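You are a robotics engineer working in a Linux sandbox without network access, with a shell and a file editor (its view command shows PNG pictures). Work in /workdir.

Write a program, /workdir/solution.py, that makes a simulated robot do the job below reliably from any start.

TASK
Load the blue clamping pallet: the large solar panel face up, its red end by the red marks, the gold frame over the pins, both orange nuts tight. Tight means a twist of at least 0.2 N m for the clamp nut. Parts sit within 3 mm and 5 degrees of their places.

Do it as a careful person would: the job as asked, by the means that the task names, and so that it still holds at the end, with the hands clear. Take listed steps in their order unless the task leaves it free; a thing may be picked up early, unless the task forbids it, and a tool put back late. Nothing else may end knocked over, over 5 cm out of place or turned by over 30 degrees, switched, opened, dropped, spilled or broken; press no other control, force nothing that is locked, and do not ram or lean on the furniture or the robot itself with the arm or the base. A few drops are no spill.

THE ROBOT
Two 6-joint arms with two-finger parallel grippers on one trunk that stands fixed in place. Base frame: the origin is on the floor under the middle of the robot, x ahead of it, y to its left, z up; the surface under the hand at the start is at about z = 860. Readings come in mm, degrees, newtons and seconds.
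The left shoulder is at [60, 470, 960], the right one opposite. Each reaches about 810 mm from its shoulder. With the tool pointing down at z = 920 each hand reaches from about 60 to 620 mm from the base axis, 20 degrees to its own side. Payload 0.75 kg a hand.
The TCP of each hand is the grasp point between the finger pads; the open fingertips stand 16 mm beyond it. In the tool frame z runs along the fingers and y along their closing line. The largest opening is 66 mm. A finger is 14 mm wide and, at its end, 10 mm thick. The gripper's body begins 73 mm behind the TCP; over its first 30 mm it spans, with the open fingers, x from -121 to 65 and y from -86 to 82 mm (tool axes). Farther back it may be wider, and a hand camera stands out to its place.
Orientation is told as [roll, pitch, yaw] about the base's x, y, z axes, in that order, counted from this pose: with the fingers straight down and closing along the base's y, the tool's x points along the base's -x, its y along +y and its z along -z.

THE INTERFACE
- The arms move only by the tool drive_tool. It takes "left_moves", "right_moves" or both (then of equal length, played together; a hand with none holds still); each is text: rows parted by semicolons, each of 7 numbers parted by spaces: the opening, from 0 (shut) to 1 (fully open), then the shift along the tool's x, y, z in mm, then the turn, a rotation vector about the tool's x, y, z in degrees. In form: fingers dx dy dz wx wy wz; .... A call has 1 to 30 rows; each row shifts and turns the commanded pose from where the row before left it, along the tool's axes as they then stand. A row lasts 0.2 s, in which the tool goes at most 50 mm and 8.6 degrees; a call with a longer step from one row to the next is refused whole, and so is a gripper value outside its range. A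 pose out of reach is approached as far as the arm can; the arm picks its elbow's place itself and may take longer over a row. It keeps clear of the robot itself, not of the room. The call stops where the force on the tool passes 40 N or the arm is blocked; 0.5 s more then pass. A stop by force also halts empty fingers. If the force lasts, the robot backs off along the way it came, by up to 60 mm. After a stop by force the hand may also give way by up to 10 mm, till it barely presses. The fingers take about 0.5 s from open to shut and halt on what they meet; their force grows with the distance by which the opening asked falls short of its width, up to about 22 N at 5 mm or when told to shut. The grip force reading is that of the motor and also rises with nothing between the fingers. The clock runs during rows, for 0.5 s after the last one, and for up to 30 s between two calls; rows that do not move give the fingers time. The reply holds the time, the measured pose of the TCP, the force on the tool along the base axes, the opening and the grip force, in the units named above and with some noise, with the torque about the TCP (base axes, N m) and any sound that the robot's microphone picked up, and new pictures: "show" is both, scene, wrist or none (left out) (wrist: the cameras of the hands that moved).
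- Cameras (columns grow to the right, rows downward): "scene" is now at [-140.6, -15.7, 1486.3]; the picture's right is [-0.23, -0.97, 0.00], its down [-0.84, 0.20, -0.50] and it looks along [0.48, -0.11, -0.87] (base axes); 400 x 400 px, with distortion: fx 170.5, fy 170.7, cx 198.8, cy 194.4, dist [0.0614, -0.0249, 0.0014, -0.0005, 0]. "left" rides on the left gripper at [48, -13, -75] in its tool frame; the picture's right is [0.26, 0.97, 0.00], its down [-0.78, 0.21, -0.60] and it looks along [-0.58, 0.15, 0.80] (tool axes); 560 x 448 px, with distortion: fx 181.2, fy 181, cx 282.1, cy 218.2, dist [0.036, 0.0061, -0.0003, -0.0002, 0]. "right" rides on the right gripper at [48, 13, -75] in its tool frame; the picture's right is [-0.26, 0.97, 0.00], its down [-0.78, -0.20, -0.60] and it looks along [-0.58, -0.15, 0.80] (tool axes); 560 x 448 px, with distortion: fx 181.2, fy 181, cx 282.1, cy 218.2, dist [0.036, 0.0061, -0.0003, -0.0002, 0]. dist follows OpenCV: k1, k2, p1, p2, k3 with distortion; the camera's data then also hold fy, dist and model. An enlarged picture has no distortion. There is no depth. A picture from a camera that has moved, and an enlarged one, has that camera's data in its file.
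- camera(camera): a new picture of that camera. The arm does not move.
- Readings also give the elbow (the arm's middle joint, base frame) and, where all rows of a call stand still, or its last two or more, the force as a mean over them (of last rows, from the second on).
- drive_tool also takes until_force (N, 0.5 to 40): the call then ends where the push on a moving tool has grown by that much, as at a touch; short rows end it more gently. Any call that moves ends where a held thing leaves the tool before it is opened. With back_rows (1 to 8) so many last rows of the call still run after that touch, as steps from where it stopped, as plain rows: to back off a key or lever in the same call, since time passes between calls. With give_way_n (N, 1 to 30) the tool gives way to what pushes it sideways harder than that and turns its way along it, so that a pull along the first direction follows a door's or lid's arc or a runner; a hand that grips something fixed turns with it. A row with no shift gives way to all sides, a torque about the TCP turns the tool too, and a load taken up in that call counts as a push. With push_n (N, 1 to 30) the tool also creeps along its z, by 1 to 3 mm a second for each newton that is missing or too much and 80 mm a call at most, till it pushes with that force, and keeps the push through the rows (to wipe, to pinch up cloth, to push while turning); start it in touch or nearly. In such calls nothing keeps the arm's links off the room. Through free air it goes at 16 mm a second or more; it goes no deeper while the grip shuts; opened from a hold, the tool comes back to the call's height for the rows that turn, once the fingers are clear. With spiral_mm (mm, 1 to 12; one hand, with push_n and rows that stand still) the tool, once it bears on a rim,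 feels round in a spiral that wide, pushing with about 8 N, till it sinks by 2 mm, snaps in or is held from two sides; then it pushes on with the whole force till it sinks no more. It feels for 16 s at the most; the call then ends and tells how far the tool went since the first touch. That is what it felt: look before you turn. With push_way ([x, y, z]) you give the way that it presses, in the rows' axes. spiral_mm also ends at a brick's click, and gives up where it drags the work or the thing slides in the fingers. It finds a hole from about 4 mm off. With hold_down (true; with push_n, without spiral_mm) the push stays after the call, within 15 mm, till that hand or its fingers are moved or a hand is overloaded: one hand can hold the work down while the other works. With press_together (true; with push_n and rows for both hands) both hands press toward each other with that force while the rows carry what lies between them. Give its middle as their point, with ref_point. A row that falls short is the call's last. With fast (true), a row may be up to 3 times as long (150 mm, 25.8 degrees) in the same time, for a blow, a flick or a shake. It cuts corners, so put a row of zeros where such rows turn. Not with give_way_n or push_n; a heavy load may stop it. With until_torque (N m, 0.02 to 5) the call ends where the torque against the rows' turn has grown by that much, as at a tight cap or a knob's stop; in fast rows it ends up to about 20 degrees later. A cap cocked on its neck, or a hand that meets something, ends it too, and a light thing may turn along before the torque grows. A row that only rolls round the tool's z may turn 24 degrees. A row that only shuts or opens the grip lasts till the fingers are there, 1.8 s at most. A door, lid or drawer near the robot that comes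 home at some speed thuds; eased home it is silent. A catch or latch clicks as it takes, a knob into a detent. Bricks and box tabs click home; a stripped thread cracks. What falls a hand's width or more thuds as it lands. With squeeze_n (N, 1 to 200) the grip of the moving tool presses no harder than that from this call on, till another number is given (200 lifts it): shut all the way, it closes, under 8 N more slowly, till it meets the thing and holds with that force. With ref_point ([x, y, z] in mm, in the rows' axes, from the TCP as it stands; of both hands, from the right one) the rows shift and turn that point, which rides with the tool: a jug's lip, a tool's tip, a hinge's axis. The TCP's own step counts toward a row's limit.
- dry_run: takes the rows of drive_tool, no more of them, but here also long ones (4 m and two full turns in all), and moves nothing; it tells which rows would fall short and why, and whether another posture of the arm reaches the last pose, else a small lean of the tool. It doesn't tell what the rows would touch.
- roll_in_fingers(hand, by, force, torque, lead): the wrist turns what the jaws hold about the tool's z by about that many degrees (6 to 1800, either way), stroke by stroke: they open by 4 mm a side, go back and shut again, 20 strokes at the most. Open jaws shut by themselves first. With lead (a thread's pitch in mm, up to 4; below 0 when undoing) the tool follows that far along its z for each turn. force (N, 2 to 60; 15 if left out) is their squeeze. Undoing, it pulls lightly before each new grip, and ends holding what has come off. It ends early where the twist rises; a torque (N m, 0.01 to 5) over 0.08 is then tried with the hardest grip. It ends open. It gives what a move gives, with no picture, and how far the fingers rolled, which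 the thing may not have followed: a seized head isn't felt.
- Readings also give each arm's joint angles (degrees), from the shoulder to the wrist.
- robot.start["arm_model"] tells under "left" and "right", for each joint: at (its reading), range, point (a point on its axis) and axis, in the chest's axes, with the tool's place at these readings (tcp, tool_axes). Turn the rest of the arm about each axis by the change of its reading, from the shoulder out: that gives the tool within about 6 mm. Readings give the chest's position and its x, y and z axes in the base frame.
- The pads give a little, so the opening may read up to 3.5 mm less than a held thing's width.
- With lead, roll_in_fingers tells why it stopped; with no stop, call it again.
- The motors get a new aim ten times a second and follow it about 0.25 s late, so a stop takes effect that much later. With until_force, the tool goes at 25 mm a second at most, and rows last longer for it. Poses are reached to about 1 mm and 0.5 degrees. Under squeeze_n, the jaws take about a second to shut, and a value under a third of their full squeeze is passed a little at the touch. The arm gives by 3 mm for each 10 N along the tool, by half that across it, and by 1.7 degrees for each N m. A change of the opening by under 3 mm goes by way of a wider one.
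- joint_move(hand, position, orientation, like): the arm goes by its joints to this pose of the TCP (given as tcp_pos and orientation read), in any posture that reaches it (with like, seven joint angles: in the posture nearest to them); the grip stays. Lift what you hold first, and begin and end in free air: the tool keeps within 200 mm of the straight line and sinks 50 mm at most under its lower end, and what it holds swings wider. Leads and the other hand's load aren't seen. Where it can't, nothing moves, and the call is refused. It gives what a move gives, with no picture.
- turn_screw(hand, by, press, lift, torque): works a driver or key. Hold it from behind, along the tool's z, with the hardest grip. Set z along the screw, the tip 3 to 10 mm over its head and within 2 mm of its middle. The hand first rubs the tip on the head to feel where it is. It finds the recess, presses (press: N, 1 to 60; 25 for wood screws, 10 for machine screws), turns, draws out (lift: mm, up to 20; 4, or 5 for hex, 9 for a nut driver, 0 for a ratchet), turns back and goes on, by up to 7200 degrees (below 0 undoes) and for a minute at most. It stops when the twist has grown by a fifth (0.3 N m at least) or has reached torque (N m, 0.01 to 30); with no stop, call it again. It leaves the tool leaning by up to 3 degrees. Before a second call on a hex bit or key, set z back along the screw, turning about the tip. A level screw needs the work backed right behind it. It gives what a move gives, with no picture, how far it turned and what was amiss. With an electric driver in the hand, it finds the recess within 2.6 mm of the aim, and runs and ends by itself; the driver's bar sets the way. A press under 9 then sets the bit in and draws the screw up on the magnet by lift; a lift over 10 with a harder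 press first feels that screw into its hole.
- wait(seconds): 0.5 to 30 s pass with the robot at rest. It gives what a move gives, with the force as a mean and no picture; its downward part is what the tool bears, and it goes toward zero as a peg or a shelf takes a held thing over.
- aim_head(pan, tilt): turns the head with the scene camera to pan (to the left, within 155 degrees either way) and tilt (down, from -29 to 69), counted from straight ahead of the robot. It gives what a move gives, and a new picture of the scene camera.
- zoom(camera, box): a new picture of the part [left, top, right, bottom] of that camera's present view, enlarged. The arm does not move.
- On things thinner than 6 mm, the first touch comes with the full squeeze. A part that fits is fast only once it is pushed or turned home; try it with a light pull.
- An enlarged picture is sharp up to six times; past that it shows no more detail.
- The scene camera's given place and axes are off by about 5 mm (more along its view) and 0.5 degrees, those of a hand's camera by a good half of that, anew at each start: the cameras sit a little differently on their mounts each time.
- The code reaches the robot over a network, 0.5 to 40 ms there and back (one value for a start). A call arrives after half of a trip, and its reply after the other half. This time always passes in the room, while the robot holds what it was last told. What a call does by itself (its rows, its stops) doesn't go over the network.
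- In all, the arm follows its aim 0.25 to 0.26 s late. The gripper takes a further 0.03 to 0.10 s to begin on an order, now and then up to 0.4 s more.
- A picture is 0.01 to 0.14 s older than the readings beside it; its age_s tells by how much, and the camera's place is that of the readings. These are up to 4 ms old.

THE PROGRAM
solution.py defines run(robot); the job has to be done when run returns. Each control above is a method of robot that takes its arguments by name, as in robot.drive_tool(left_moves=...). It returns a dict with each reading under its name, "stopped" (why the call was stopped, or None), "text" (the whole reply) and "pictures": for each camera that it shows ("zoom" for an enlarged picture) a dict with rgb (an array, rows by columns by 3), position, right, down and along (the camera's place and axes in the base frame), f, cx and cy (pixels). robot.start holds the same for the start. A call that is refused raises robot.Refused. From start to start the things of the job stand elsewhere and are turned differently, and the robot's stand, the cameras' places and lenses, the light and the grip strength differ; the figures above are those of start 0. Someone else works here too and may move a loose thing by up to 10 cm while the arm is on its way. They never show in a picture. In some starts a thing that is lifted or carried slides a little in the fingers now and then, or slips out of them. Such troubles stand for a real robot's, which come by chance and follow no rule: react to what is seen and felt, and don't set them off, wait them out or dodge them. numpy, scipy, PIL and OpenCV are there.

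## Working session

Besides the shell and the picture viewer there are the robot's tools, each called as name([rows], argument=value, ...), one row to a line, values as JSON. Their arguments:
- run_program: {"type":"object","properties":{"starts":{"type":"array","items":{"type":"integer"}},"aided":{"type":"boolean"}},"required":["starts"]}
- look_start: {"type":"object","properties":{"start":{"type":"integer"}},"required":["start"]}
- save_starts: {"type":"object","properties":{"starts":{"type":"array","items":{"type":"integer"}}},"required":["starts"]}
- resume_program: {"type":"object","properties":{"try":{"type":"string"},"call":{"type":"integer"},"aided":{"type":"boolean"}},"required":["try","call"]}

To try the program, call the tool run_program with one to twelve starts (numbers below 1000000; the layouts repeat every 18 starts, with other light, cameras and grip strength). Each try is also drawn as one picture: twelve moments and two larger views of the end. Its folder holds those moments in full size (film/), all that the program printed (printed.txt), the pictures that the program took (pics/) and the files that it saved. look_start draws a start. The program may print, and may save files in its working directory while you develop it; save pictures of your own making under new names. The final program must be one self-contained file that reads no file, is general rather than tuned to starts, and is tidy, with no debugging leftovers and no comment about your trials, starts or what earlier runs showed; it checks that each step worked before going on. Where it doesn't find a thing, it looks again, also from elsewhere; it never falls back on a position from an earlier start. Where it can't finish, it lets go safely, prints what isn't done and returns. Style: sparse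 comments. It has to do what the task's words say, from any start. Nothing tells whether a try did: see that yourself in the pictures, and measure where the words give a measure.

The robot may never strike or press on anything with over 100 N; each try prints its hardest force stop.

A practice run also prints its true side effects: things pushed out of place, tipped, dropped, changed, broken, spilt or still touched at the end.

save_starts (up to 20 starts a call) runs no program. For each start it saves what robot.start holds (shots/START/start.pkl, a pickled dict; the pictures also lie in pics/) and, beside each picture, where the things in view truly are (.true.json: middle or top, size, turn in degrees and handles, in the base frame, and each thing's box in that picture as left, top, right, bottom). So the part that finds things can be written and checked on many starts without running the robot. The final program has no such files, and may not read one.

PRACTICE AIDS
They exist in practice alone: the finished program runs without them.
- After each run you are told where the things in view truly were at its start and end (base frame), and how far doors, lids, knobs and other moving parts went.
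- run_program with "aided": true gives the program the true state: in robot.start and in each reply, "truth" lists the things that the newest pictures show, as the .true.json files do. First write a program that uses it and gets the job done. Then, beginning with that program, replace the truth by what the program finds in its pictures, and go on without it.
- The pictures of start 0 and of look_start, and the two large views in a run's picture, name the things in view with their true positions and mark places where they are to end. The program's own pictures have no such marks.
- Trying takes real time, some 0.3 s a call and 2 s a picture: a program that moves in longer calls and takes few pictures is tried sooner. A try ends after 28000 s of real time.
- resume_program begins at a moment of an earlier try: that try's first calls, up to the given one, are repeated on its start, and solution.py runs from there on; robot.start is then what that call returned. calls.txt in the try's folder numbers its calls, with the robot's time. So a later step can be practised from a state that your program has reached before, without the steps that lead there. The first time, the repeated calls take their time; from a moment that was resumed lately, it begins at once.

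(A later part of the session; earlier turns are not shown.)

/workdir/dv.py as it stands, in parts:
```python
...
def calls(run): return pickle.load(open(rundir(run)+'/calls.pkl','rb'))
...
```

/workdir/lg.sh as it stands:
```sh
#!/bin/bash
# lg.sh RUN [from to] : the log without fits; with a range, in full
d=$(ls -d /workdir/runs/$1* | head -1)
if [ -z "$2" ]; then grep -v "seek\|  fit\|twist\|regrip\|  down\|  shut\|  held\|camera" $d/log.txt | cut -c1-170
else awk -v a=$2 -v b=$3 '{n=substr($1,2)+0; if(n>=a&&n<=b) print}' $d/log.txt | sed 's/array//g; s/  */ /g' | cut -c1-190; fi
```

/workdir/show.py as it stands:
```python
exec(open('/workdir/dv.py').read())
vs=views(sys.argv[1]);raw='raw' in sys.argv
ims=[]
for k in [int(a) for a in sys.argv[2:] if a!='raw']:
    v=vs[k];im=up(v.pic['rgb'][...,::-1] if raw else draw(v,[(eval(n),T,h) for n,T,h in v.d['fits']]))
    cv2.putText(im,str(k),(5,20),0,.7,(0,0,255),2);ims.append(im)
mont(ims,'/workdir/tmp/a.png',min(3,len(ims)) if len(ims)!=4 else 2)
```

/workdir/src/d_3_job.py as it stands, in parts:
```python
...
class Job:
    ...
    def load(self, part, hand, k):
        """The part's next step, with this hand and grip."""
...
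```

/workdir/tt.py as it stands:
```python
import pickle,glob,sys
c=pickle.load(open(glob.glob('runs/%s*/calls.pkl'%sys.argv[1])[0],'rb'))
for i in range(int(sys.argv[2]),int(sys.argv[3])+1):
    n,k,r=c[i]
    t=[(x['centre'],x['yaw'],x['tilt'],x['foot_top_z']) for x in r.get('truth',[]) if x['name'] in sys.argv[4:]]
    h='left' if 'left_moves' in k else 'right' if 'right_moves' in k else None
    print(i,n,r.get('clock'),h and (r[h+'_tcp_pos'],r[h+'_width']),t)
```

View /workdir/tmp/a.png

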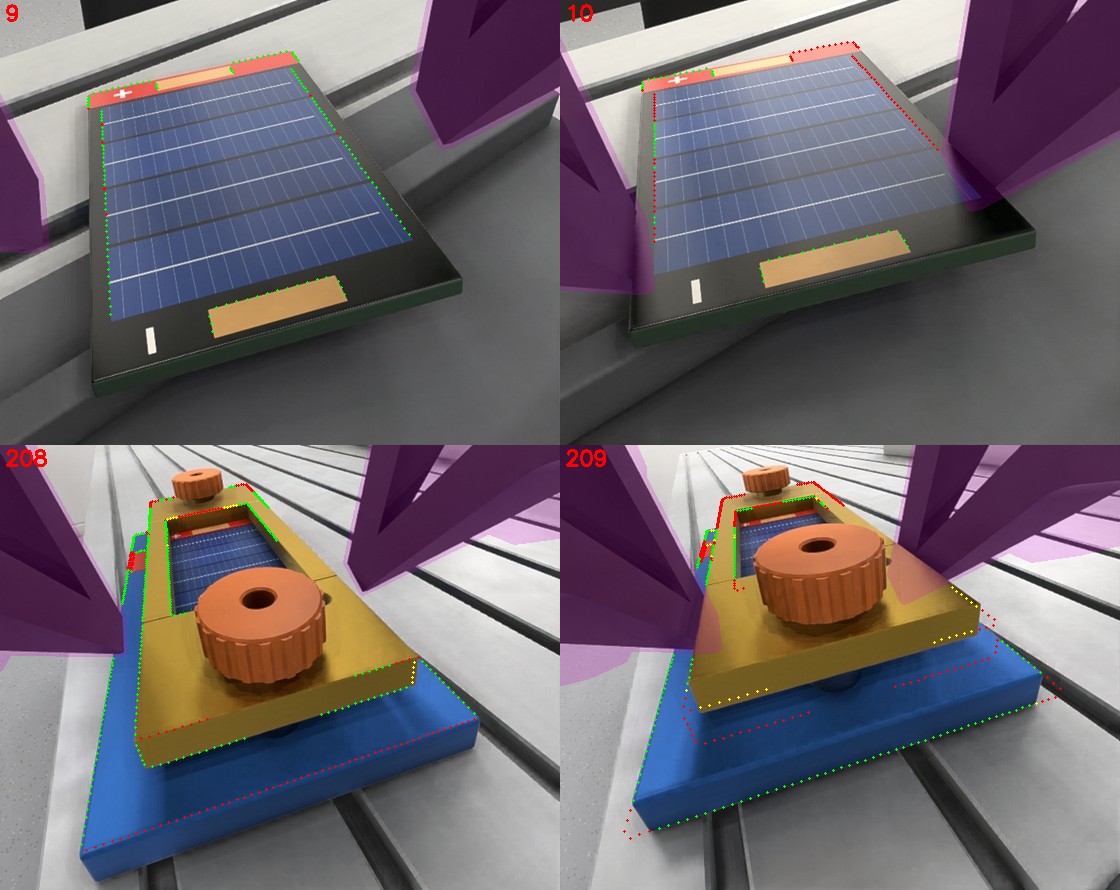

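```bash
cd /workdir && ./lg.sh 042_start40 296 356 | grep -v seek | cut -c1-140; python3 tt.py 042_start40 320 356 "clamp frame" | cut -c1-200 | awk 'NR%4==0'
```

```text
#296 fit frame 53 375 1.0 [568.33 306.78 -2.2 -75.45 -0.66 0.08] [0.07 0.06 0.18 0.61 0.18 0.07]
#296 TAKE frame left 15 [ 0. 0. 3.89 0. -20. 0. ]
#298 fit frame 54 321 1.0 [568.57 308.72 -0.12 -75.22 -0.59 -0.14] [0.11 0.06 0.19 0.6 0.15 0.08]
#304 fit frame 55 322 0.98 [567.97 308.59 0.15 -75.02 -0.32 0. ] [0.08 0.04 0.11 0.4 0.09 0.05]
#309 fit frame 56 322 0.98 [567.58 307.75 -0.23 -75.03 -0.18 0.02] [0.08 0.04 0.09 0.36 0.08 0.05]
#315 down [0.69 0.78 0.59 0.18 0.08 0.08] [-4.1 0.7 2.5]
#317 shut 55.1 [ 3.8 -0.3 1.1] [1. 0.66 2.01 0.14 0.01 0.14]
#318 fit frame 57 277 0.92 [566.23 307.74 -0.26 -75.01 -0.18 -0.01] [0.1 0.05 0.1 0.41 0.08 0.06]
#320 fit frame 58 260 0.86 [564.31 308.32 47.1 -75. 0.38 -0.16] [0.09 0.04 0.09 0.36 0.07 0.05]
#320 held [ 0.69 -0. 2.05 -0.19 -20.09 -0.11]
#322 fit frame 59 278 0.93 [480.23 30.88 53.22 -79.49 1.28 -0.48] [0.13 0.06 0.13 0.54 0.11 0.08]
#322 fit pallet 59 150 1.0 [481.47 29.36 0.26 -78.86 0.27 -0.77] [0.8 0.3 0.61 0.73 0.44 0.44]
#322 off [-2.47 -1.03 31.92 -1.04 -0.09 -0.63] [-14.4 12.8 -4.3]
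#325 fit frame 60 282 0.93 [481.95 30.11 45.72 -78.49 0.32 -1.02] [0.1 0.05 0.1 0.39 0.08 0.06]
#325 fit pallet 60 191 0.98 [481.77 30. -0.49 -79.28 0.18 -0.55] [0.35 0.07 0.21 0.37 0.24 0.19]
#325 off [-0.54 0.15 25.21 -0.05 0.48 0.79] [ 15.2 -13.6 0.5]
#329 fit frame 61 282 0.94 [482.41 30.23 41.01 -79.19 0.07 -0.58] [0.1 0.05 0.11 0.42 0.09 0.07]
#329 fit pallet 61 198 0.94 [481.38 28.9 0.03 -79.2 0.1 -0.32] [0.41 0.08 0.2 0.38 0.24 0.17]
#329 off [-1.35 1.23 19.97 0.08 0.25 0.01] [-9.3 7.6 -5.6]
#332 fit frame 62 290 0.96 [483.82 28.04 36.07 -79.02 -0.29 0.08] [0.11 0.05 0.11 0.45 0.09 0.07]
#332 fit pallet 62 152 0.92 [482.15 29.65 -0.19 -79.32 0.08 -0.34] [0.45 0.08 0.21 0.4 0.27 0.2 ]
#332 off [ 1.67 1.33 15.27 0.28 -0.48 0.31] [ 2.2 0.4 11.9]
#334 fit frame 63 289 0.96 [483.35 28.01 40.09 -79.15 -0.05 0.03] [0.1 0.05 0.11 0.43 0.09 0.07]
#334 fit pallet 63 191 0.94 [481.74 29.74 -0.02 -79.26 0.08 -0.3 ] [0.4 0.07 0.2 0.38 0.25 0.17]
#334 off [ 1.78 1.24 19.12 0.07 -0.34 0.11] [10.2 -8. -0.5]
#338 fit frame 64 287 0.96 [483.12 28.74 36.21 -79.25 -0.42 0.05] [0.11 0.05 0.11 0.45 0.09 0.07]
#338 fit pallet 64 153 0.92 [481.81 29.56 -0.02 -79.33 0.08 -0.33] [0.46 0.08 0.21 0.4 0.28 0.19]
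#338 off [ 0.84 1.13 15.23 0.42 -0.46 0.08] [ 12.9 -11.5 15.7]
#340 fit frame 65 287 0.95 [482.97 28.4 40.85 -79.37 -0.18 0.04] [0.11 0.05 0.11 0.42 0.09 0.07]
#340 fit pallet 65 193 0.96 [481.69 29.69 -0.53 -79.3 0.04 -0.32] [0.4 0.07 0.2 0.39 0.26 0.17]
#340 off [ 1.27 1.03 20.39 0.15 -0.4 -0.08] [ 8.9 -8.7 -1. ]
#343 fit frame 66 288 0.96 [483.64 28.76 36.15 -78.91 -0.3 0.09] [0.11 0.05 0.11 0.44 0.09 0.07]
#343 fit pallet 66 155 0.93 [482.19 29.44 -0.11 -79.24 0.06 -0.31] [0.46 0.08 0.2 0.41 0.28 0.19]
#343 off [ 0.74 1.3 15.26 0.28 -0.46 0.33] [ 7.1 -6.2 15.6]
#345 fit frame 67 282 0.94 [484.3 28.42 43.39 -78.6 -0.1 0.05] [0.1 0.05 0.1 0.41 0.09 0.07]
#345 fit pallet 67 195 0.99 [482.12 29.45 -0.01 -79.27 0.1 -0.25] [0.4 0.07 0.2 0.4 0.27 0.17]
#345 off [ 1.22 1.91 22.41 0.14 -0.34 0.66] [ 0.4 -1.7 -4.6]
#349 fit frame 68 289 0.96 [483.24 27.88 35.64 -79.25 -0.12 0.05] [0.11 0.05 0.11 0.44 0.09 0.07]
#349 fit pallet 68 152 0.93 [481.74 29.55 -0.55 -79.3 0.1 -0.28] [0.45 0.07 0.21 0.42 0.3 0.19]
#349 off [ 1.73 1.15 15.2 0.15 -0.36 0.05] [-0.4 1. 12.3]
#351 fit frame 69 284 0.94 [483.71 27.03 45.57 -79.34 0.09 0.14] [0.1 0.05 0.1 0.4 0.08 0.06]
#351 fit pallet 69 193 0.98 [481.9 29.24 0.1 -79.23 0.16 -0.26] [0.37 0.07 0.21 0.39 0.27 0.18]
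#351 off [ 2.28 1.28 24.49 -0.01 -0.4 -0.11] [-4.1 2.2 -6.5]
#354 fit frame 70 290 0.96 [482.97 28.22 35.73 -79.2 -0.3 -0.01] [0.11 0.05 0.11 0.44 0.09 0.07]
#354 fit pallet 70 152 0.93 [481.59 29.43 -0.48 -79.31 0.13 -0.28] [0.46 0.08 0.2 0.42 0.3 0.19]
#354 off [ 1.25 1.09 15.22 0.37 -0.35 0.11] [ 5.3 -4.5 10.8]
#356 fit frame 71 282 0.94 [485. 28.67 42.16 -79.01 -0.18 0.16] [0.11 0.05 0.11 0.42 0.09 0.07]
#356 fit pallet 71 191 0.96 [481.82 29.44 -0.39 -79.23 0.18 -0.28] [0.43 0.07 0.21 0.4 0.28 0.18]
#356 off [ 1.13 2.89 21.56 0.28 -0.5 0.23] [ 6.5 -5.1 -3.4]
#356 TROUBLE the frame does not go into its place
#356 LAY [563. 142.56 0.16 -59.01 0. 0. ]
323 drive_tool 341.0 ([471.7, 35.3, 928.4], 55.1) [([471.0, 26.0, 914.0], -79.0, 1, [909.0, 920.0])]
327 drive_tool 343.9 ([473.4, 35.4, 919.0], 55.1) [([473.0, 26.0, 905.0], -80.0, 0, [901.0, 910.0])]
331 drive_tool 346.9 ([474.0, 32.6, 912.5], 55.1) [([473.0, 25.0, 900.0], -80.0, 0, [896.0, 904.0])]
335 drive_tool 349.5 ([473.3, 34.5, 914.4], 55.1) [([472.0, 25.0, 900.0], -80.0, 0, [896.0, 904.0])]
339 drive_tool 352.9 ([473.5, 34.1, 918.0], 55.1) [([472.0, 25.0, 905.0], -80.0, 0, [901.0, 909.0])]
343 zoom None None [([473.0, 25.0, 900.0], -79.0, 0, [896.0, 904.0])]
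347 drive_tool 359.1 ([472.9, 33.8, 915.1], 55.1) [([472.0, 25.0, 900.0], -80.0, 0, [896.0, 904.0])]
351 zoom None None [([473.0, 24.0, 909.0], -80.0, 0, [905.0, 913.0])]
355 drive_tool 365.1 ([476.3, 34.4, 920.3], 55.1) [([474.0, 25.0, 906.0], -80.0, 0, [902.0, 910.0])]
```

```bash
cd /workdir && ./lg.sh 042_start44 | grep -v "nut at\|TIGHT\|   run\|USE" | head -75 | cut -c1-130
```

```text
#20 front 330.0
#30 TAKE panel right 302 [27.    0.    1.22  0.   10.    0.  ]
#55   stands 4.35
#58   off [-0.49 -0.02 28.14 -0.47 -0.83  0.29] [13.3 10.3  1.9]
#62   off [ 0.16 -0.88 13.71 -0.06  0.07  0.16] [3.9 4.2 0.4]
#67   off [ 0.45 -1.3   6.38 -0.2  -0.47 -0.31] [-5.6 -4.5  1.5]
#78   off [-0.35  0.81 -0.14  0.31  0.31 -0.16] [ 7.8  7.  12.4]
#82   SEATED panel [-0.5   0.21  0.65  0.02  0.38  0.01]
#82 PLAN frame [ 159.18 1592.3 ]
#82 SHIFT pallet right 10 [ 476.72  -79.63 -103.24] [395.   -30.35 -88.24]
#82 TAKE pallet right 10 [35.  0. 12.  0.  0.  0.]
#116 TAKE frame left 15 [  0.     0.     3.89   0.   -20.     0.  ]
#140   off [-2.88  0.17 30.44 -0.55 -0.04  0.28] [-12.2  16.8  -3.1]
#142   off [ 1.25  0.18 28.05 -0.38  0.04  0.12] [-13.1  17.2  -4.5]
#145   off [ 0.15  0.01 16.1   0.04  0.03 -0.08] [ 13.  -18.    0.6]
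#147   off [ 1.89  1.   15.48  0.15 -0.4   0.09] [ 5.1 -6.9 13.4]
#149   off [ 1.19  0.91 20.12  0.35 -0.3  -0.19] [ 4.6 -6.2 -2.1]
#151   off [ 0.9   1.18 15.57  0.43 -0.5   0.01] [ 8.5 -8.2 15.3]
#153   off [-0.36  0.26 15.91  0.25 -0.13  0.11] [ 0.3  0.1 -6.3]
#156   off [ 1.69  1.2  15.52  0.28 -0.44  0.1 ] [ 7.1 -8.5 17.9]
#158   off [ 0.44  0.98 16.02  0.29 -0.24  0.08] [ 3.5 -2.4 -5.2]
#161   off [ 1.42  1.34 15.61  0.31 -0.45  0.17] [ 3.1 -3.6 13.1]
#163   off [ 0.64  0.89 15.82  0.14 -0.09  0.13] [-0.4  0.6 -7.2]
#166   off [ 1.75  1.18 15.59  0.33 -0.44  0.13] [  9.1 -14.5  11. ]
#168   off [ 1.71  1.63 21.82  0.35 -0.33 -0.01] [ 0.   1.1 -4.9]
#168 TROUBLE the frame does not go into its place
#168 LAY [495.    69.65   0.   -68.66  -0.    -0.  ]
#169 stopped left stopped in row 12 (left hand): the held thing left the tool; the commanded pose is now the measured one [464.92 
#183 TAKE frame left 15 [  0.     0.     3.89   0.   -20.     0.  ]
#208   off [ 0.43 -0.2  30.23 -0.69 -0.84  0.1 ] [-12.4  17.   -4.6]
#210   off [-1.63 -0.57 27.29 -0.29  0.45  0.15] [-9.4 14.  -3. ]
#214   off [ 0.42 -1.65 20.66 -0.3  -0.02 -0.43] [ 6.1 -9.3  2.5]
#216   off [ 1.07 -0.79 15.41 -0.11 -0.47 -0.38] [ 1.5 -1.4 12.5]
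#218   off [-0.99 -1.69 16.41 -0.39 -0.5  -0.39] [ 1.8 -4.  -2. ]
#222   off [ 1.63  0.76 15.44  0.25 -0.46  0.05] [-4.9  8.2 16.7]
#224   off [ 1.1   0.21 18.94 -0.   -0.25 -0.1 ] [-3.7  6.  -5. ]
#226   off [ 2.15  1.1  15.46  0.23 -0.42  0.07] [ 6.6 -8.4 17. ]
#228   off [ 0.53 -0.35 17.39  0.01 -0.07 -0.18] [-2.3  1.2 -3.8]
#230   off [ 1.93  0.64 15.46  0.11 -0.45 -0.05] [  7.4 -10.   16.1]
#232   off [-0.46 -1.11 15.97 -0.48  0.12 -0.14] [ 1.6 -0.6 -2.7]
#234   off [ 3.25  2.4  15.57  0.57 -0.52  0.09] [ 6.1 -6.9 13.2]
#236   off [ 1.43  1.21 17.72  0.15  0.02  0.08] [-1.9  3.3 -4.8]
#236 TROUBLE the frame does not go into its place
#236 LAY [495.    69.65   0.   -68.52  -0.    -0.  ]
#265 TAKE frame left 15 [  0.     0.     3.89   0.   -20.     0.  ]
#284 stopped left stopped in row 12 (left hand): the held thing left the tool; the commanded pose is now the measured one [404.63 
#284 TROUBLE the left arm was stopped: stopped in row 12 (left hand): the held thing left the tool; the commanded pose is now the 
#298 TAKE frame left 15 [  0.     0.     3.89   0.   -20.     0.  ]
#330   off [-2.66 -1.15 29.2  -0.72 -0.85 -0.08] [-11.5  15.   -3.3]
#332   off [ 0.84  0.47 26.41  0.09  0.27  0.34] [-12.9  17.5  -4.5]
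#335   off [-0.81  0.15 16.58 -0.02  0.43  0.22] [ 13.1 -18.3  -0.2]
#338   off [ 1.33  0.27 15.48  0.29 -0.44 -0.11] [ 6.7 -8.2 10.1]
#340   off [-1.   -1.47 15.8  -0.17 -0.19 -0.3 ] [-2.   2.1 -6.8]
#344   off [ 2.08  2.53 15.55  0.35 -0.37  0.21] [ 6.7 -7.3 14.8]
#346   off [ 1.51  1.75 19.18  0.26 -0.42  0.14] [-2.9  5.2 -6.3]
#349   off [ 1.61  1.24 15.65  0.5  -0.42 -0.04] [ 8.3 -9.1 16. ]
#351   off [ 0.66 -0.07 19.73  0.07 -0.21 -0.24] [-3.2  3.3 -6.2]
#354   off [ 1.05  1.33 15.63  0.33 -0.48  0.12] [ 8.  -7.4 15.5]
#356   off [ 0.58  0.52 20.33 -0.08 -0.32 -0.01] [ 7.1 -8.7 -3.6]
#358   off [ 0.05  2.15 15.69  0.61 -0.49  0.44] [  8.6 -10.6  13.3]
#360   off [-1.08  2.45 18.51  0.44 -0.02  0.71] [-2.2  2.4 -6.4]
#360 TROUBLE the frame does not go into its place
#360 LAY [495.    69.65   0.   -67.87   0.    -0.  ]
#389 TAKE frame left 15 [  0.     0.     3.89   0.   -20.     0.  ]
#410 TROUBLE the frame is not held
#411 stopped left stopped in row 1 (left hand): the held thing left the tool; the commanded pose is now the measured one [487.64  
#424 TAKE frame left 15 [  0.     0.     3.89   0.   -20.     0.  ]
#447   off [-3.8  -0.34 27.65 -1.04  0.07 -0.21] [-11.7  16.2  -3.6]
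#448   off [-2.71 -0.29 27.34 -1.1  -0.12 -0.14] [-11.7  16.2  -3.6]
#451   off [-1.06  0.29 19.53 -0.03  0.37  0.28] [  8.2 -10.9   1.6]
#454   off [-1.59 -0.51  0.72  0.09 -0.21  0.03] [ 4.5 -2.7 11.5]
#458   SEATED frame [-0.58 -0.48  1.07  0.19 -0.19  0.14]
#458 PLAN nut [  23.99 2012.81]
#458 SHIFT pallet left 1 [386.19 -34.78 -88.38] [ 405.     99.65 -103.38]
#458 TAKE pallet left 1 [-35.     0.    13.22   0.   -10.     0.  ]
```

```bash
cd /workdir && grep -h "TAKE frame\|left the tool\|frame is not held\|SEATED frame" runs/03[89]*/log.txt runs/04*/log.txt | grep -v TROUBLE.*left | cut -c1-75 | awk '{printf "%s | ", $0} /SEATED/{print ""}' | sed 's/  */ /g; s/TAKE frame //g; s/stopped .. *stopped in //g' | cut -c1-330; ./lg.sh 042_start44 279 284 | cut -c1-200;  ./lg.sh 042_start44 404 411 | cut -c1-200; python3 tt.py 042_start44 278 286 "clamp frame";  python3 tt.py 042_start44 404 412 "clamp frame"
```

```text
#913 left 14 [ 0. 0. 2.72 0. -10. 0. ] | #945 stopped left stopped in row 1 (left hand): the held thing left the too | #45 stopped right stopped in row 26 (right hand): the held thing left the t | #187 left 13 [0. 0. 1.5 0. 0. 0. ] | #228 SEATED frame [-0.81 -0.19 1.4 -0.51 -0.15 -0.23] | 
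#123 left 21 [ 0. 0. 3.89 31.26 -0. 177.27] | #163 SEATED frame [ 1.01 0.21 1.16 -0.12 -0.05 -0.2 ] | 
#76 left 14 [ 0. 0. 2.72 0. -10. 0. ] | #127 SEATED frame [ 0.13 0.64 0.96 0.12 -0.02 -0.04] | 
#371 tw push 11 thr 0.34 dq 23 T -0.05 fz 5 w 0.1 tip 11.7 pal -17 nut 1 dt | #129 left 15 [ 0. 0. 3.89 0. -20. 0. ] | #219 left 15 [ 0. 0. 3.89 0. -20. 0. ] | #260 SEATED frame [-1.17 -0.7 1.11 0.19 -0.38 -0.08] | 
#607 stopped left stopped in row 1 (left hand): the held thing left the too | #668 tw push 3 thr 0.26 dq 7 T -0.02 fz -1 w 0.0 tip 5.9 pal -3 nut 0 dt 2. | #733 tw push 3 thr 0.30 dq 10 T -0.01 fz -1 w 0.2 tip 6.2 pal -3 nut 0 dt 2 | #176 left 13 [0. 0. 1.5 0. 0. 0. ] | #215 SEATED frame [ 0.51 -0.85 0.94 0.25 0.06 0.05] | 
#95 left 14 [ 0. 0. 2.72 0. -10. 0. ] | #137 SEATED frame [ 0.35 -0.93 0.91 0.45 0.07 0.01] | 
#517 stopped left stopped in row 1 (left hand): the held thing left the too | #666 stopped left stopped in row 1 (left hand): the held thing left the too | #733 stopped left stopped in row 1 (left hand): the held thing left the too | #795 stopped left stopped in row 1 (left hand): the held thing left the too | #861 stopped left 
#69 left 19 [ 0. 0. 1.5 0. 0. 180. ] | #115 SEATED frame [ 0.97 0.84 0.79 -0.29 -0.06 -0.04] | 
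#658 stopped right stopped in row 5 (right hand): the held thing left the t | #885 stopped right stopped in row 1 (right hand): the held thing left the t | #951 stopped right stopped in row 1 (right hand): the held thing left the t | #952 stopped right stopped in row 1 (right hand): the held thing left the t | #1027 stopped righ
#115 left 19 [ 0. 0. 1.5 0. 0. 180. ] | #170 SEATED frame [-0.03 0.69 0.85 -0.32 -0.23 0.23] | 
#86 left 14 [ 0. 0. 2.72 0. -10. 0. ] | #133 SEATED frame [-0.22 0.08 0.98 0.01 0.1 -0.21] | 
#141 left 14 [ 0. 0. 2.72 0. -10. 0. ] | #189 SEATED frame [-0.16 -0.73 1.19 -0.1 -0.16 0.07] | 
#793 stopped right stopped in row 1 (right hand): the held thing left the t | #120 left 13 [0. 0. 1.5 0. 0. 0. ] | #159 SEATED frame [-0.06 0.5 0.54 1.03 0.03 0.17] | 
#138 left 14 [ 0. 0. 2.72 0. -10. 0. ] | #185 SEATED frame [ 0.12 -0.64 0.94 -0.01 0.07 -0.09] | 
#71 left 19 [ 0. 0. 1.5 0. 0. 180. ] | #114 SEATED frame [ 0.12 0.62 1.12 -0.47 -0.24 -0.2 ] | 
#424 left 21 [ 0. 0. 3.89 31.26 -0. 177.27] | #470 SEATED frame [ 1.18 0.72 1.06 0.19 0.02 -0.01] | 
#262 left 12 [ 0. 0. 2.72 0. 10. 0. ] | #296 left 15 [ 0. 0. 3.89 0. -20. 0. ] | #389 left 15 [ 0. 0. 3.89 0. -20. 0. ] | #454 stopped left stopped in row 1 (left hand): the held thing left the too | #468 left 1 [-55. 0. 1.5 0. 0. 0. ] | #497 left 15 [ 0. 0. 3.89 0. -20. 0. ] | #520 stopped left stopped in row 5 (left hand): the
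#116 left 15 [ 0. 0. 3.89 0. -20. 0. ] | #169 stopped left stopped in row 12 (left hand): the held thing left the to | #183 left 15 [ 0. 0. 3.89 0. -20. 0. ] | #265 left 15 [ 0. 0. 3.89 0. -20. 0. ] | #284 stopped left stopped in row 12 (left hand): the held thing left the to | #298 left 15 [ 0. 0. 3.89 0. -20. 0. ] | #389 left 
#280 shut 55.3 [ 5.7 -3.1 1.2] [ 1.47 -1.28 1.8 -0.23 -0.07 0.28]
#281 seek frame [(0.85, ([493.87, 71.9 , 0.32, -68.49]))]
#281 fit frame 73 297 0.97 [494.98 69.76 0.38 -68.83 -0.08 -0.24] [0.1 0.04 0.09 0.38 0.08 0.05]
#283 fit frame 74 275 0.9 [490.89 71.95 42.39 -69.21 1.01 -0.62] [0.1 0.04 0.09 0.37 0.07 0.05]
#283 held [ -1.7 -0.09 2.12 -0.11 -19.12 0.08]
#284 stopped left stopped in row 12 (left hand): the held thing left the tool; the commanded pose is now the measured one [404.63 -4.16 926.5 ] [ 8. -9.5 2.7]
#284 TROUBLE the left arm was stopped: stopped in row 12 (left hand): the held thing left the tool; the commanded pose is now the measured one
#406 down [0.36 0.13 0.05 0.15 0.06 0.35] [ 3.9 -4.2 3.6]
#408 shut 55.0 [12.1 -9.8 7.2] [ 0.98 -0.69 1.08 0.25 -0.07 0.5 ]
#409 seek frame [(0.86, ([494.66, 69.68, -0.2 , -68.04]))]
#409 fit frame 104 348 0.99 [494.31 68.94 0.38 -68.04 0.21 0. ] [0.1 0.04 0.09 0.38 0.08 0.05]
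#410 TROUBLE the frame is not held
#411 stopped left stopped in row 1 (left hand): the held thing left the tool; the commanded pose is now the measured one [487.64 77.34 925.31] [-9.3 7.5 -1.9]
278 drive_tool 261.9 ([495.6, 76.8, 879.9], 66.0) [([499.0, 73.0, 864.0], -68.0, 0, [860.0, 868.0])]
279 drive_tool 262.6 ([495.6, 76.5, 877.0], 65.7) [([499.0, 73.0, 864.0], -68.0, 0, [860.0, 868.0])]
280 drive_tool 263.9 ([494.3, 77.4, 877.8], 55.3) [([499.0, 74.0, 864.0], -68.0, 0, [860.0, 868.0])]
281 zoom None None [([499.0, 74.0, 864.0], -68.0, 0, [860.0, 868.0])]
282 drive_tool 265.6 ([491.1, 80.6, 919.8], 55.3) [([495.0, 76.0, 906.0], -69.0, 1, [900.0, 912.0])]
283 zoom None None [([495.0, 76.0, 906.0], -69.0, 1, [900.0, 912.0])]
284 drive_tool 268.5 ([407.3, -3.0, 926.7], 0.0) [([452.0, 40.0, 870.0], -65.0, 12, [860.0, 879.0])]
285 drive_tool 269.4 ([407.1, -3.3, 927.3], 0.0) [([452.0, 40.0, 870.0], -65.0, 12, [860.0, 879.0])]
286 drive_tool 270.8 ([408.8, -4.5, 931.3], 38.1) [([452.0, 40.0, 870.0], -65.0, 12, [860.0, 879.0])]
404 drive_tool 378.4 ([494.3, 75.6, 883.7], 66.2) [([499.0, 73.0, 864.0], -67.0, 0, [860.0, 868.0])]
405 drive_tool 379.1 ([495.0, 77.6, 879.9], 66.2) [([499.0, 73.0, 864.0], -67.0, 0, [860.0, 868.0])]
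406 drive_tool 379.8 ([495.4, 76.9, 878.8], 66.2) [([499.0, 73.0, 864.0], -67.0, 0, [860.0, 868.0])]
407 drive_tool 380.5 ([494.9, 77.3, 878.3], 66.2) [([499.0, 73.0, 864.0], -67.0, 0, [860.0, 868.0])]
408 drive_tool 381.8 ([494.6, 76.0, 876.9], 55.0) [([498.0, 73.0, 864.0], -67.0, 0, [860.0, 868.0])]
409 zoom None None [([498.0, 73.0, 864.0], -67.0, 0, [860.0, 868.0])]
410 drive_tool 383.9 ([492.2, 77.6, 925.9], 0.2) [([494.0, 74.0, 864.0], -70.0, 0, [860.0, 868.0])]
411 drive_tool 384.6 ([491.0, 78.9, 923.8], 0.2) [([494.0, 74.0, 864.0], -70.0, 0, [860.0, 868.0])]
412 drive_tool 385.9 ([491.5, 79.3, 923.8], 38.1) [([494.0, 74.0, 864.0], -70.0, 0, [860.0, 868.0])]
```

```bash
cd /workdir && for r in runs/039_start{22,25,26} runs/042_start37; do echo $r; grep -h "TAKE frame\|TROUBLE\|SEATED frame" $r/log.txt | head -9| cut -c1-100; done; python3 - <<'EOF'
import pickle,glob
for r in ['042_start44','042_start40','042_start37','039_start25','039_start22','039_start26']:
    c=pickle.load(open('/workdir/runs/%s/calls.pkl'%r,'rb'))
    print(r,[ (i,round(x[2]['left_gripper_force'])) for i,x in enumerate(c) if 'left_width' in x[2] and 53<x[2]['left_width']<56.5][::12][:14])
c=pickle.load(open('/workdir/runs/042_start44/calls.pkl','rb'))
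print(c[284][1]['left_moves']);print(c[284][2]['text'][:600])
EOF
python3 show.py 042_start44 73 74 raw
```

```text
runs/039_start22
#123 TAKE frame left 21 [  0.     0.     3.89  31.26  -0.   177.27]
#163   SEATED frame [ 1.01  0.21  1.16 -0.12 -0.05 -0.2 ]
#207 TROUBLE the nut is not where it was
#619 TROUBLE the pallet is not where it was
#635 TROUBLE the pallet cannot be found
#647 TROUBLE the pallet cannot be found
#659 TROUBLE the pallet cannot be found
#671 TROUBLE the pallet cannot be found
#683 TROUBLE the pallet cannot be found
runs/039_start25
#76 TAKE frame left 14 [  0.     0.     2.72   0.   -10.     0.  ]
#127   SEATED frame [ 0.13  0.64  0.96  0.12 -0.02 -0.04]
#374 TROUBLE the pallet is not where it was
runs/039_start26
#37 TROUBLE the panel is not where it was
#129 TAKE frame left 15 [  0.     0.     3.89   0.   -20.     0.  ]
#186 TROUBLE the frame does not go into its place
#219 TAKE frame left 15 [  0.     0.     3.89   0.   -20.     0.  ]
#260   SEATED frame [-1.17 -0.7   1.11  0.19 -0.38 -0.08]
#495 TROUBLE the pallet is not where it was
#607 TROUBLE the left arm was stopped: stopped in row 1 (left hand): the held thing left the tool; t
#676 TROUBLE the pallet is not where it was
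#744 TROUBLE the pallet is not where it was
runs/042_start37
#113 TROUBLE the panel is not held
#149 TROUBLE the panel is not held
#180 TROUBLE the panel is not where it was
#206 TROUBLE the panel is not where it was
#240 TROUBLE the panel is not held
#274 TROUBLE the panel is not held
#424 TAKE frame left 21 [  0.     0.     3.89  31.26  -0.   177.27]
#470   SEATED frame [ 1.18  0.72  1.06  0.19  0.02 -0.01]
#567 TROUBLE the pallet is not where it was
042_start44 [(135, 33), (157, 33), (212, 33), (233, 33), (247, 33), (337, 33), (357, 33), (371, 32)]
042_start40 [(288, 33), (328, 33), (347, 33), (363, 33), (416, 32), (434, 33), (490, 33), (562, 33)]
042_start37 [(447, 34), (464, 33)]
039_start25 [(98, 33), (115, 33)]
039_start22 [(143, 33)]
039_start26 [(150, 26), (169, 26), (189, 27), (201, 27), (250, 27)]
0.000 5.313 -2.598 4.941 0.999 1.556 0.013;0.000 -2.357 -0.115 -7.222 -0.005 -0.002 -0.021;0.000 -1.823 -15.936 8.744 1.059 0.456 1.932;0.000 -4.005 -13.309 7.101 0.810 0.380 1.754;0.000 -5.282 -12.853 6.489 0.737 0.238 1.781;0.000 -4.859 -13.122 6.262 0.779 0.327 1.766;0.000 -6.416 -13.014 2.544 0.614 0.009 1.823;0.000 -7.075 -12.615 2.669 0.570 -0.066 1.822;0.000 -7.467 -12.360 2.792 0.572 -0.068 1.820;0.000 -7.850 -12.091 2.913 0.574 -0.071 1.818;0.000 -8.223 -11.809 3.033 0.576 -0.074 1.817;0.000 -8.585 -11.514 3.150 0.577 -0.076 1.815
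clock: 268.5
left_tcp_pos: [407.3, -3.0, 926.7]
left_orientation: [-1.2, -18.2, -81.2]
left_ft_force: [8.0, -9.5, 2.7]
left_wrist_torque: [0.18, 0.25, -0.07]
left_width: 0.0
left_gripper_force: 25.3
left_joint angles: [50.2, 39.7, 0.0, 57.3, 11.1, 68.3, -34.0]
left_elbow: [213.2, 289.4, 1150.4]
right_tcp_pos: [294.2, -436.1, 1079.2]
right_orientation: [1.1, 0.7, 23.2]
right_ft_force: [1.0, 0.1, 0.6]
right_wrist_torque: [-0.03, -0.02, 0.0]
right_width: 66.0
right_gripper_force: 0.0
right_joint angles: [7.7, -22.4, 0.0, 108.7, 0.8, 94.8, -15.5]
right_elbow: [4.2, -477.4, 1261.6]
left joints allo
```

View /workdir/tmp/a.png

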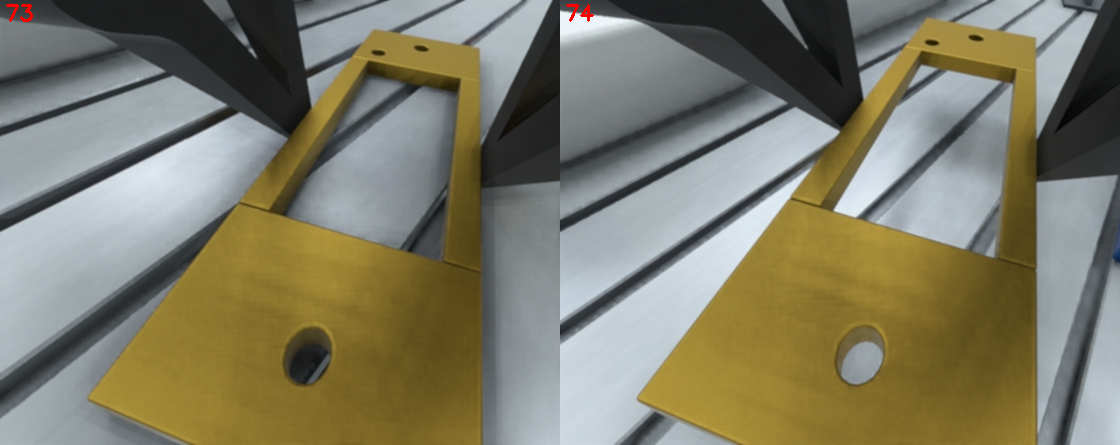

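```bash
cd /workdir && ./lg.sh 042_start37 20 424 | grep -v "seek\|fit pallet\|fit frame\|USE\|fit nut" | cut -c1-125 | sed 's/\] \[[^]]*\]$/]/' | head -100
```

```text
#20 fit board 6 154 0.75 [ 453.18 -186.46 3.1 63.21 -0.47 -0.08]
#20 TAKE panel right 204 [ 8. 0. -4.41 12.97 9.96 1.13]
#22 fit panel 7 483 0.9 [ 405.7 -197.89 9.83 75.05 -16.77 8.54]
#29 fit panel 8 471 0.9 [ 404.48 -197.36 10.69 75. -17.5 8.5 ]
#33 fit panel 9 468 0.89 [ 404. -197.92 10.01 74.97 -17.12 8.53]
#37 down [-0.19 1.12 1.26 -0.03 0.04 -0.36]
#39 shut 47.6 [5.9 7.3 8.1]
#40 fit panel 10 427 0.89 [ 405.27 -198.39 10.9 74.27 -19.25 8.56]
#42 fit panel 11 432 0.9 [ 404.01 -199.86 62.02 74.42 -18.52 9.05]
#42 held [ 7.67 2.25 -6.51 14.68 10.42 2.56]
#42 stands 8.94
#44 fit panel 12 433 0.9 [427.76 36.01 71.92 -78.8 0.08 0.27]
#44 off [ 4.23 0.55 44.34 -0.61 -0.98 0.16]
#51 fit panel 13 446 0.93 [427. 41.65 42.92 -78.98 -0.45 -1. ]
#51 off [-2.41 1.24 15.5 0.23 0.15 -0.24]
#55 fit panel 14 434 0.92 [424.73 39.14 33.96 -78.4 -0.05 -0.89]
#55 off [-0.15 -1.18 6.12 -0.2 0.06 0.32]
#84 fit panel 15 454 0.95 [426.32 39.77 26.87 -78.66 -0.52 -0.99]
#84 off [-0.37 -0.24 -0.84 0.31 0.05 0.06]
#88 fit panel 16 499 0.89 [425.97 41.15 22.93 -77.44 -3.53 -2.04]
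#88 SEATED panel [-0.45 3.51 2.2 3.44 0.44 1.13]
#95 TAKE panel left 162 [ 0. 0. 1.22 0. -10. 0. ]
#97 fit panel 21 204 0.55 [436.36 45.62 35.31 -72.83 -9.4 -12.92]
#98 fit panel 22 201 0.54 [436.11 47.56 36.71 -71.9 -10.2 -14.33]
#104 fit panel 23 222 0.66 [434.5 44.67 32.88 -75.06 -3.19 -12.57]
#109 down [ 1.86 -0.16 4.57 -0.29 -0.2 -0.1 ]
#113 shut 0.0 [ 5. -5.8 2.1]
#113 TROUBLE the panel is not held
#121 fit panel 23 211 0.64 [427.74 39.48 18.13 -76.33 -2.39 -0.25]
#121 fit board 23 387 0.89 [ 453.87 -184.83 0.78 64.22 -1.57 1.06]
#126 fit panel 26 244 0.88 [428.6 40.61 19.79 -77.64 -3.82 -0.95]
#127 fit panel 27 181 0.8 [425.23 35.95 31.65 -80.11 -11.15 3.55]
#131 TAKE panel left 111 [-8. 0. -1.83 -6.98 -9.99 0.61]
#133 fit panel 30 179 0.47 [435.94 47.54 36.33 -77.02 -21.19 -6.81]
#134 fit panel 31 197 0.6 [435.48 48.35 38.81 -76.73 -3.33 -3.06]
#140 fit panel 32 227 0.54 [438.23 47.31 38.6 -76.63 -8.76 4.57]
#146 down [-0.74 -0.96 5.01 -0.03 0.05 -0.09]
#149 shut 0.1 [ 8.8 -8.1 1.9]
#149 TROUBLE the panel is not held
#157 fit panel 32 211 0.64 [427.85 39.49 17.89 -76.37 -2.65 -0.35]
#157 fit board 32 387 0.89 [ 453.87 -184.82 0.78 64.21 -1.58 1.07]
#162 fit panel 35 258 0.9 [427.88 40.46 20.22 -77.62 -3.78 -0.98]
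#163 fit panel 36 182 0.8 [424.66 35.89 31.4 -80.18 -11.07 3.74]
#167 TAKE panel left 126 [ -8. 0. -1.83 15.61 -10.91 -178.38]
#169 fit panel 39 143 0.55 [440.92 41.51 40.05 -73.63 -4.47 23.07]
#170 fit panel 40 140 0.53 [440.71 41.58 40.77 -73.81 -4.2 23.54]
#180 fit panel 41 114 0.38 [440.71 41.53 46.32 -75.13 -2.79 19.89]
#180 TROUBLE the panel is not where it was
#188 fit panel 41 211 0.64 [427.69 39.48 18.11 -76.35 -2.53 -0.33]
#188 fit board 41 389 0.89 [ 453.87 -184.83 0.78 64.22 -1.58 1.07]
#193 fit panel 44 244 0.88 [428.09 40.33 19.76 -77.58 -3.73 -0.9 ]
#194 fit panel 45 181 0.8 [424.85 35.84 31.46 -80.07 -11.17 3.66]
#198 TAKE panel left 161 [ 0. 0. -1.83 -6.98 -9.99 0.61]
#200 fit panel 48 136 0.49 [436.18 47.15 34.25 -73.29 -8.74 -11.25]
#201 fit panel 49 134 0.5 [435.93 48.25 34.6 -72.62 -7.03 -11.9 ]
#206 fit panel 50 152 0.39 [436.01 47.19 35.67 -71.32 -6.94 -15.73]
#206 TROUBLE the panel is not where it was
#214 fit panel 50 211 0.64 [427.74 39.5 18.09 -76.3 -2.47 -0.34]
#214 fit board 50 388 0.89 [ 453.87 -184.83 0.78 64.22 -1.58 1.07]
#219 fit panel 53 256 0.89 [428.33 40.12 18.92 -77.68 -3.75 -0.87]
#220 fit panel 54 181 0.8 [424.8 35.68 30.53 -80.17 -11.23 3.86]
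#224 TAKE panel left 176 [ 0. 0. -1.83 15.61 -10.91 -178.38]
#226 fit panel 57 146 0.56 [440.91 40.55 40.09 -74.11 -4.73 20.89]
#227 fit panel 58 147 0.56 [440.8 40.6 41.13 -74.31 -4.48 21.69]
#233 fit panel 59 122 0.52 [438.37 46.12 38.94 -74.06 -5.68 29.62]
#238 down [-0.66 -0.06 3.92 -0.16 0.22 0.06]
#240 shut 0.0 [-3.9 3.4 0. ]
#240 TROUBLE the panel is not held
#248 fit panel 59 211 0.64 [427.47 39.45 18.35 -76.37 -2.49 -0.28]
#248 fit board 59 388 0.89 [ 453.87 -184.83 0.78 64.22 -1.58 1.07]
#253 fit panel 62 252 0.88 [428.87 39.7 19.04 -77.71 -3.73 -0.76]
#254 fit panel 63 184 0.81 [425.16 35.34 30.63 -80.1 -11.19 3.65]
#258 TAKE panel left 211 [ 8. 0. -1.83 -6.98 -9.99 0.61]
#260 fit panel 66 207 0.54 [437.44 45.84 32.33 -72.9 -9.96 -12.12]
#261 fit panel 67 206 0.53 [436.7 47.01 32.6 -72.43 -10.55 -13.26]
#266 fit panel 68 229 0.56 [436.87 45.48 30.9 -71.67 -13.41 -16.15]
#271 down [ 1.22 -0.15 4.29 -0.2 -0.12 0.15]
#274 shut 0.0 [ 3.6 -4.6 0.6]
#274 TROUBLE the panel is not held
#282 fit panel 68 66 1.0 [456.48 44.56 7.25 -75.01 -0.22 1.08]
#282 fit board 68 387 0.89 [ 453.87 -184.83 0.78 64.22 -1.57 1.07]
#287 fit panel 71 215 0.66 [453.42 43.65 19.85 -75.39 -4.73 -1.12]
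#288 fit panel 72 219 0.67 [452.48 43.62 19.67 -75.46 -4.81 -1.01]
#288 TAKE panel left 61 [-16. 0. -1.83 -6.98 -9.99 0.61]
#290 fit panel 73 349 0.86 [454.26 44.17 19.56 -75.47 -5.08 -0.82]
#296 fit panel 74 411 0.99 [453.63 45.36 18.78 -75.34 -5.14 -0.86]
#303 fit panel 75 271 0.99 [453.88 45.15 19.45 -75.3 -5.25 -1.05]
#306 down [-0.27 0.21 1.06 0.12 0.08 0.01]
#308 shut 48.4 [ 8.2 -8.3 8.4]
#309 fit panel 76 251 0.98 [453.5 43.5 20.02 -75.3 -5.21 -0.79]
#311 fit panel 77 251 0.98 [452.44 45.67 52.47 -75.17 -4.41 -1.48]
#311 held [-16.36 -0.52 -2.74 -6.94 -10.05 0.54]
#311 stands 0.31
#313 fit panel 78 221 0.96 [433.51 40.22 61.9 -78.2 0.16 -0.38]
#313 off [-0.99 -1.78 44.87 -0.39 0.96 0.5 ]
#319 fit panel 79 227 0.98 [435.36 39.37 31.45 -78.86 -0.65 0.29]
#319 off [ 0.08 -0.63 13.93 0.16 -0.15 -0.24]
#327 fit panel 80 230 0.97 [435.52 39.89 24.47 -78.73 -0.52 0. ]
#327 off [-0.34 -0.05 8.04 0.13 0.04 -0.23]
#334 fit panel 81 224 0.96 [436.29 39.1 17.23 -78.43 -0.62 0.1 ]
```

```bash
cd /workdir && python3 show.py 042_start37 16 26 27 21 39 59
```

```text
(no output)
```

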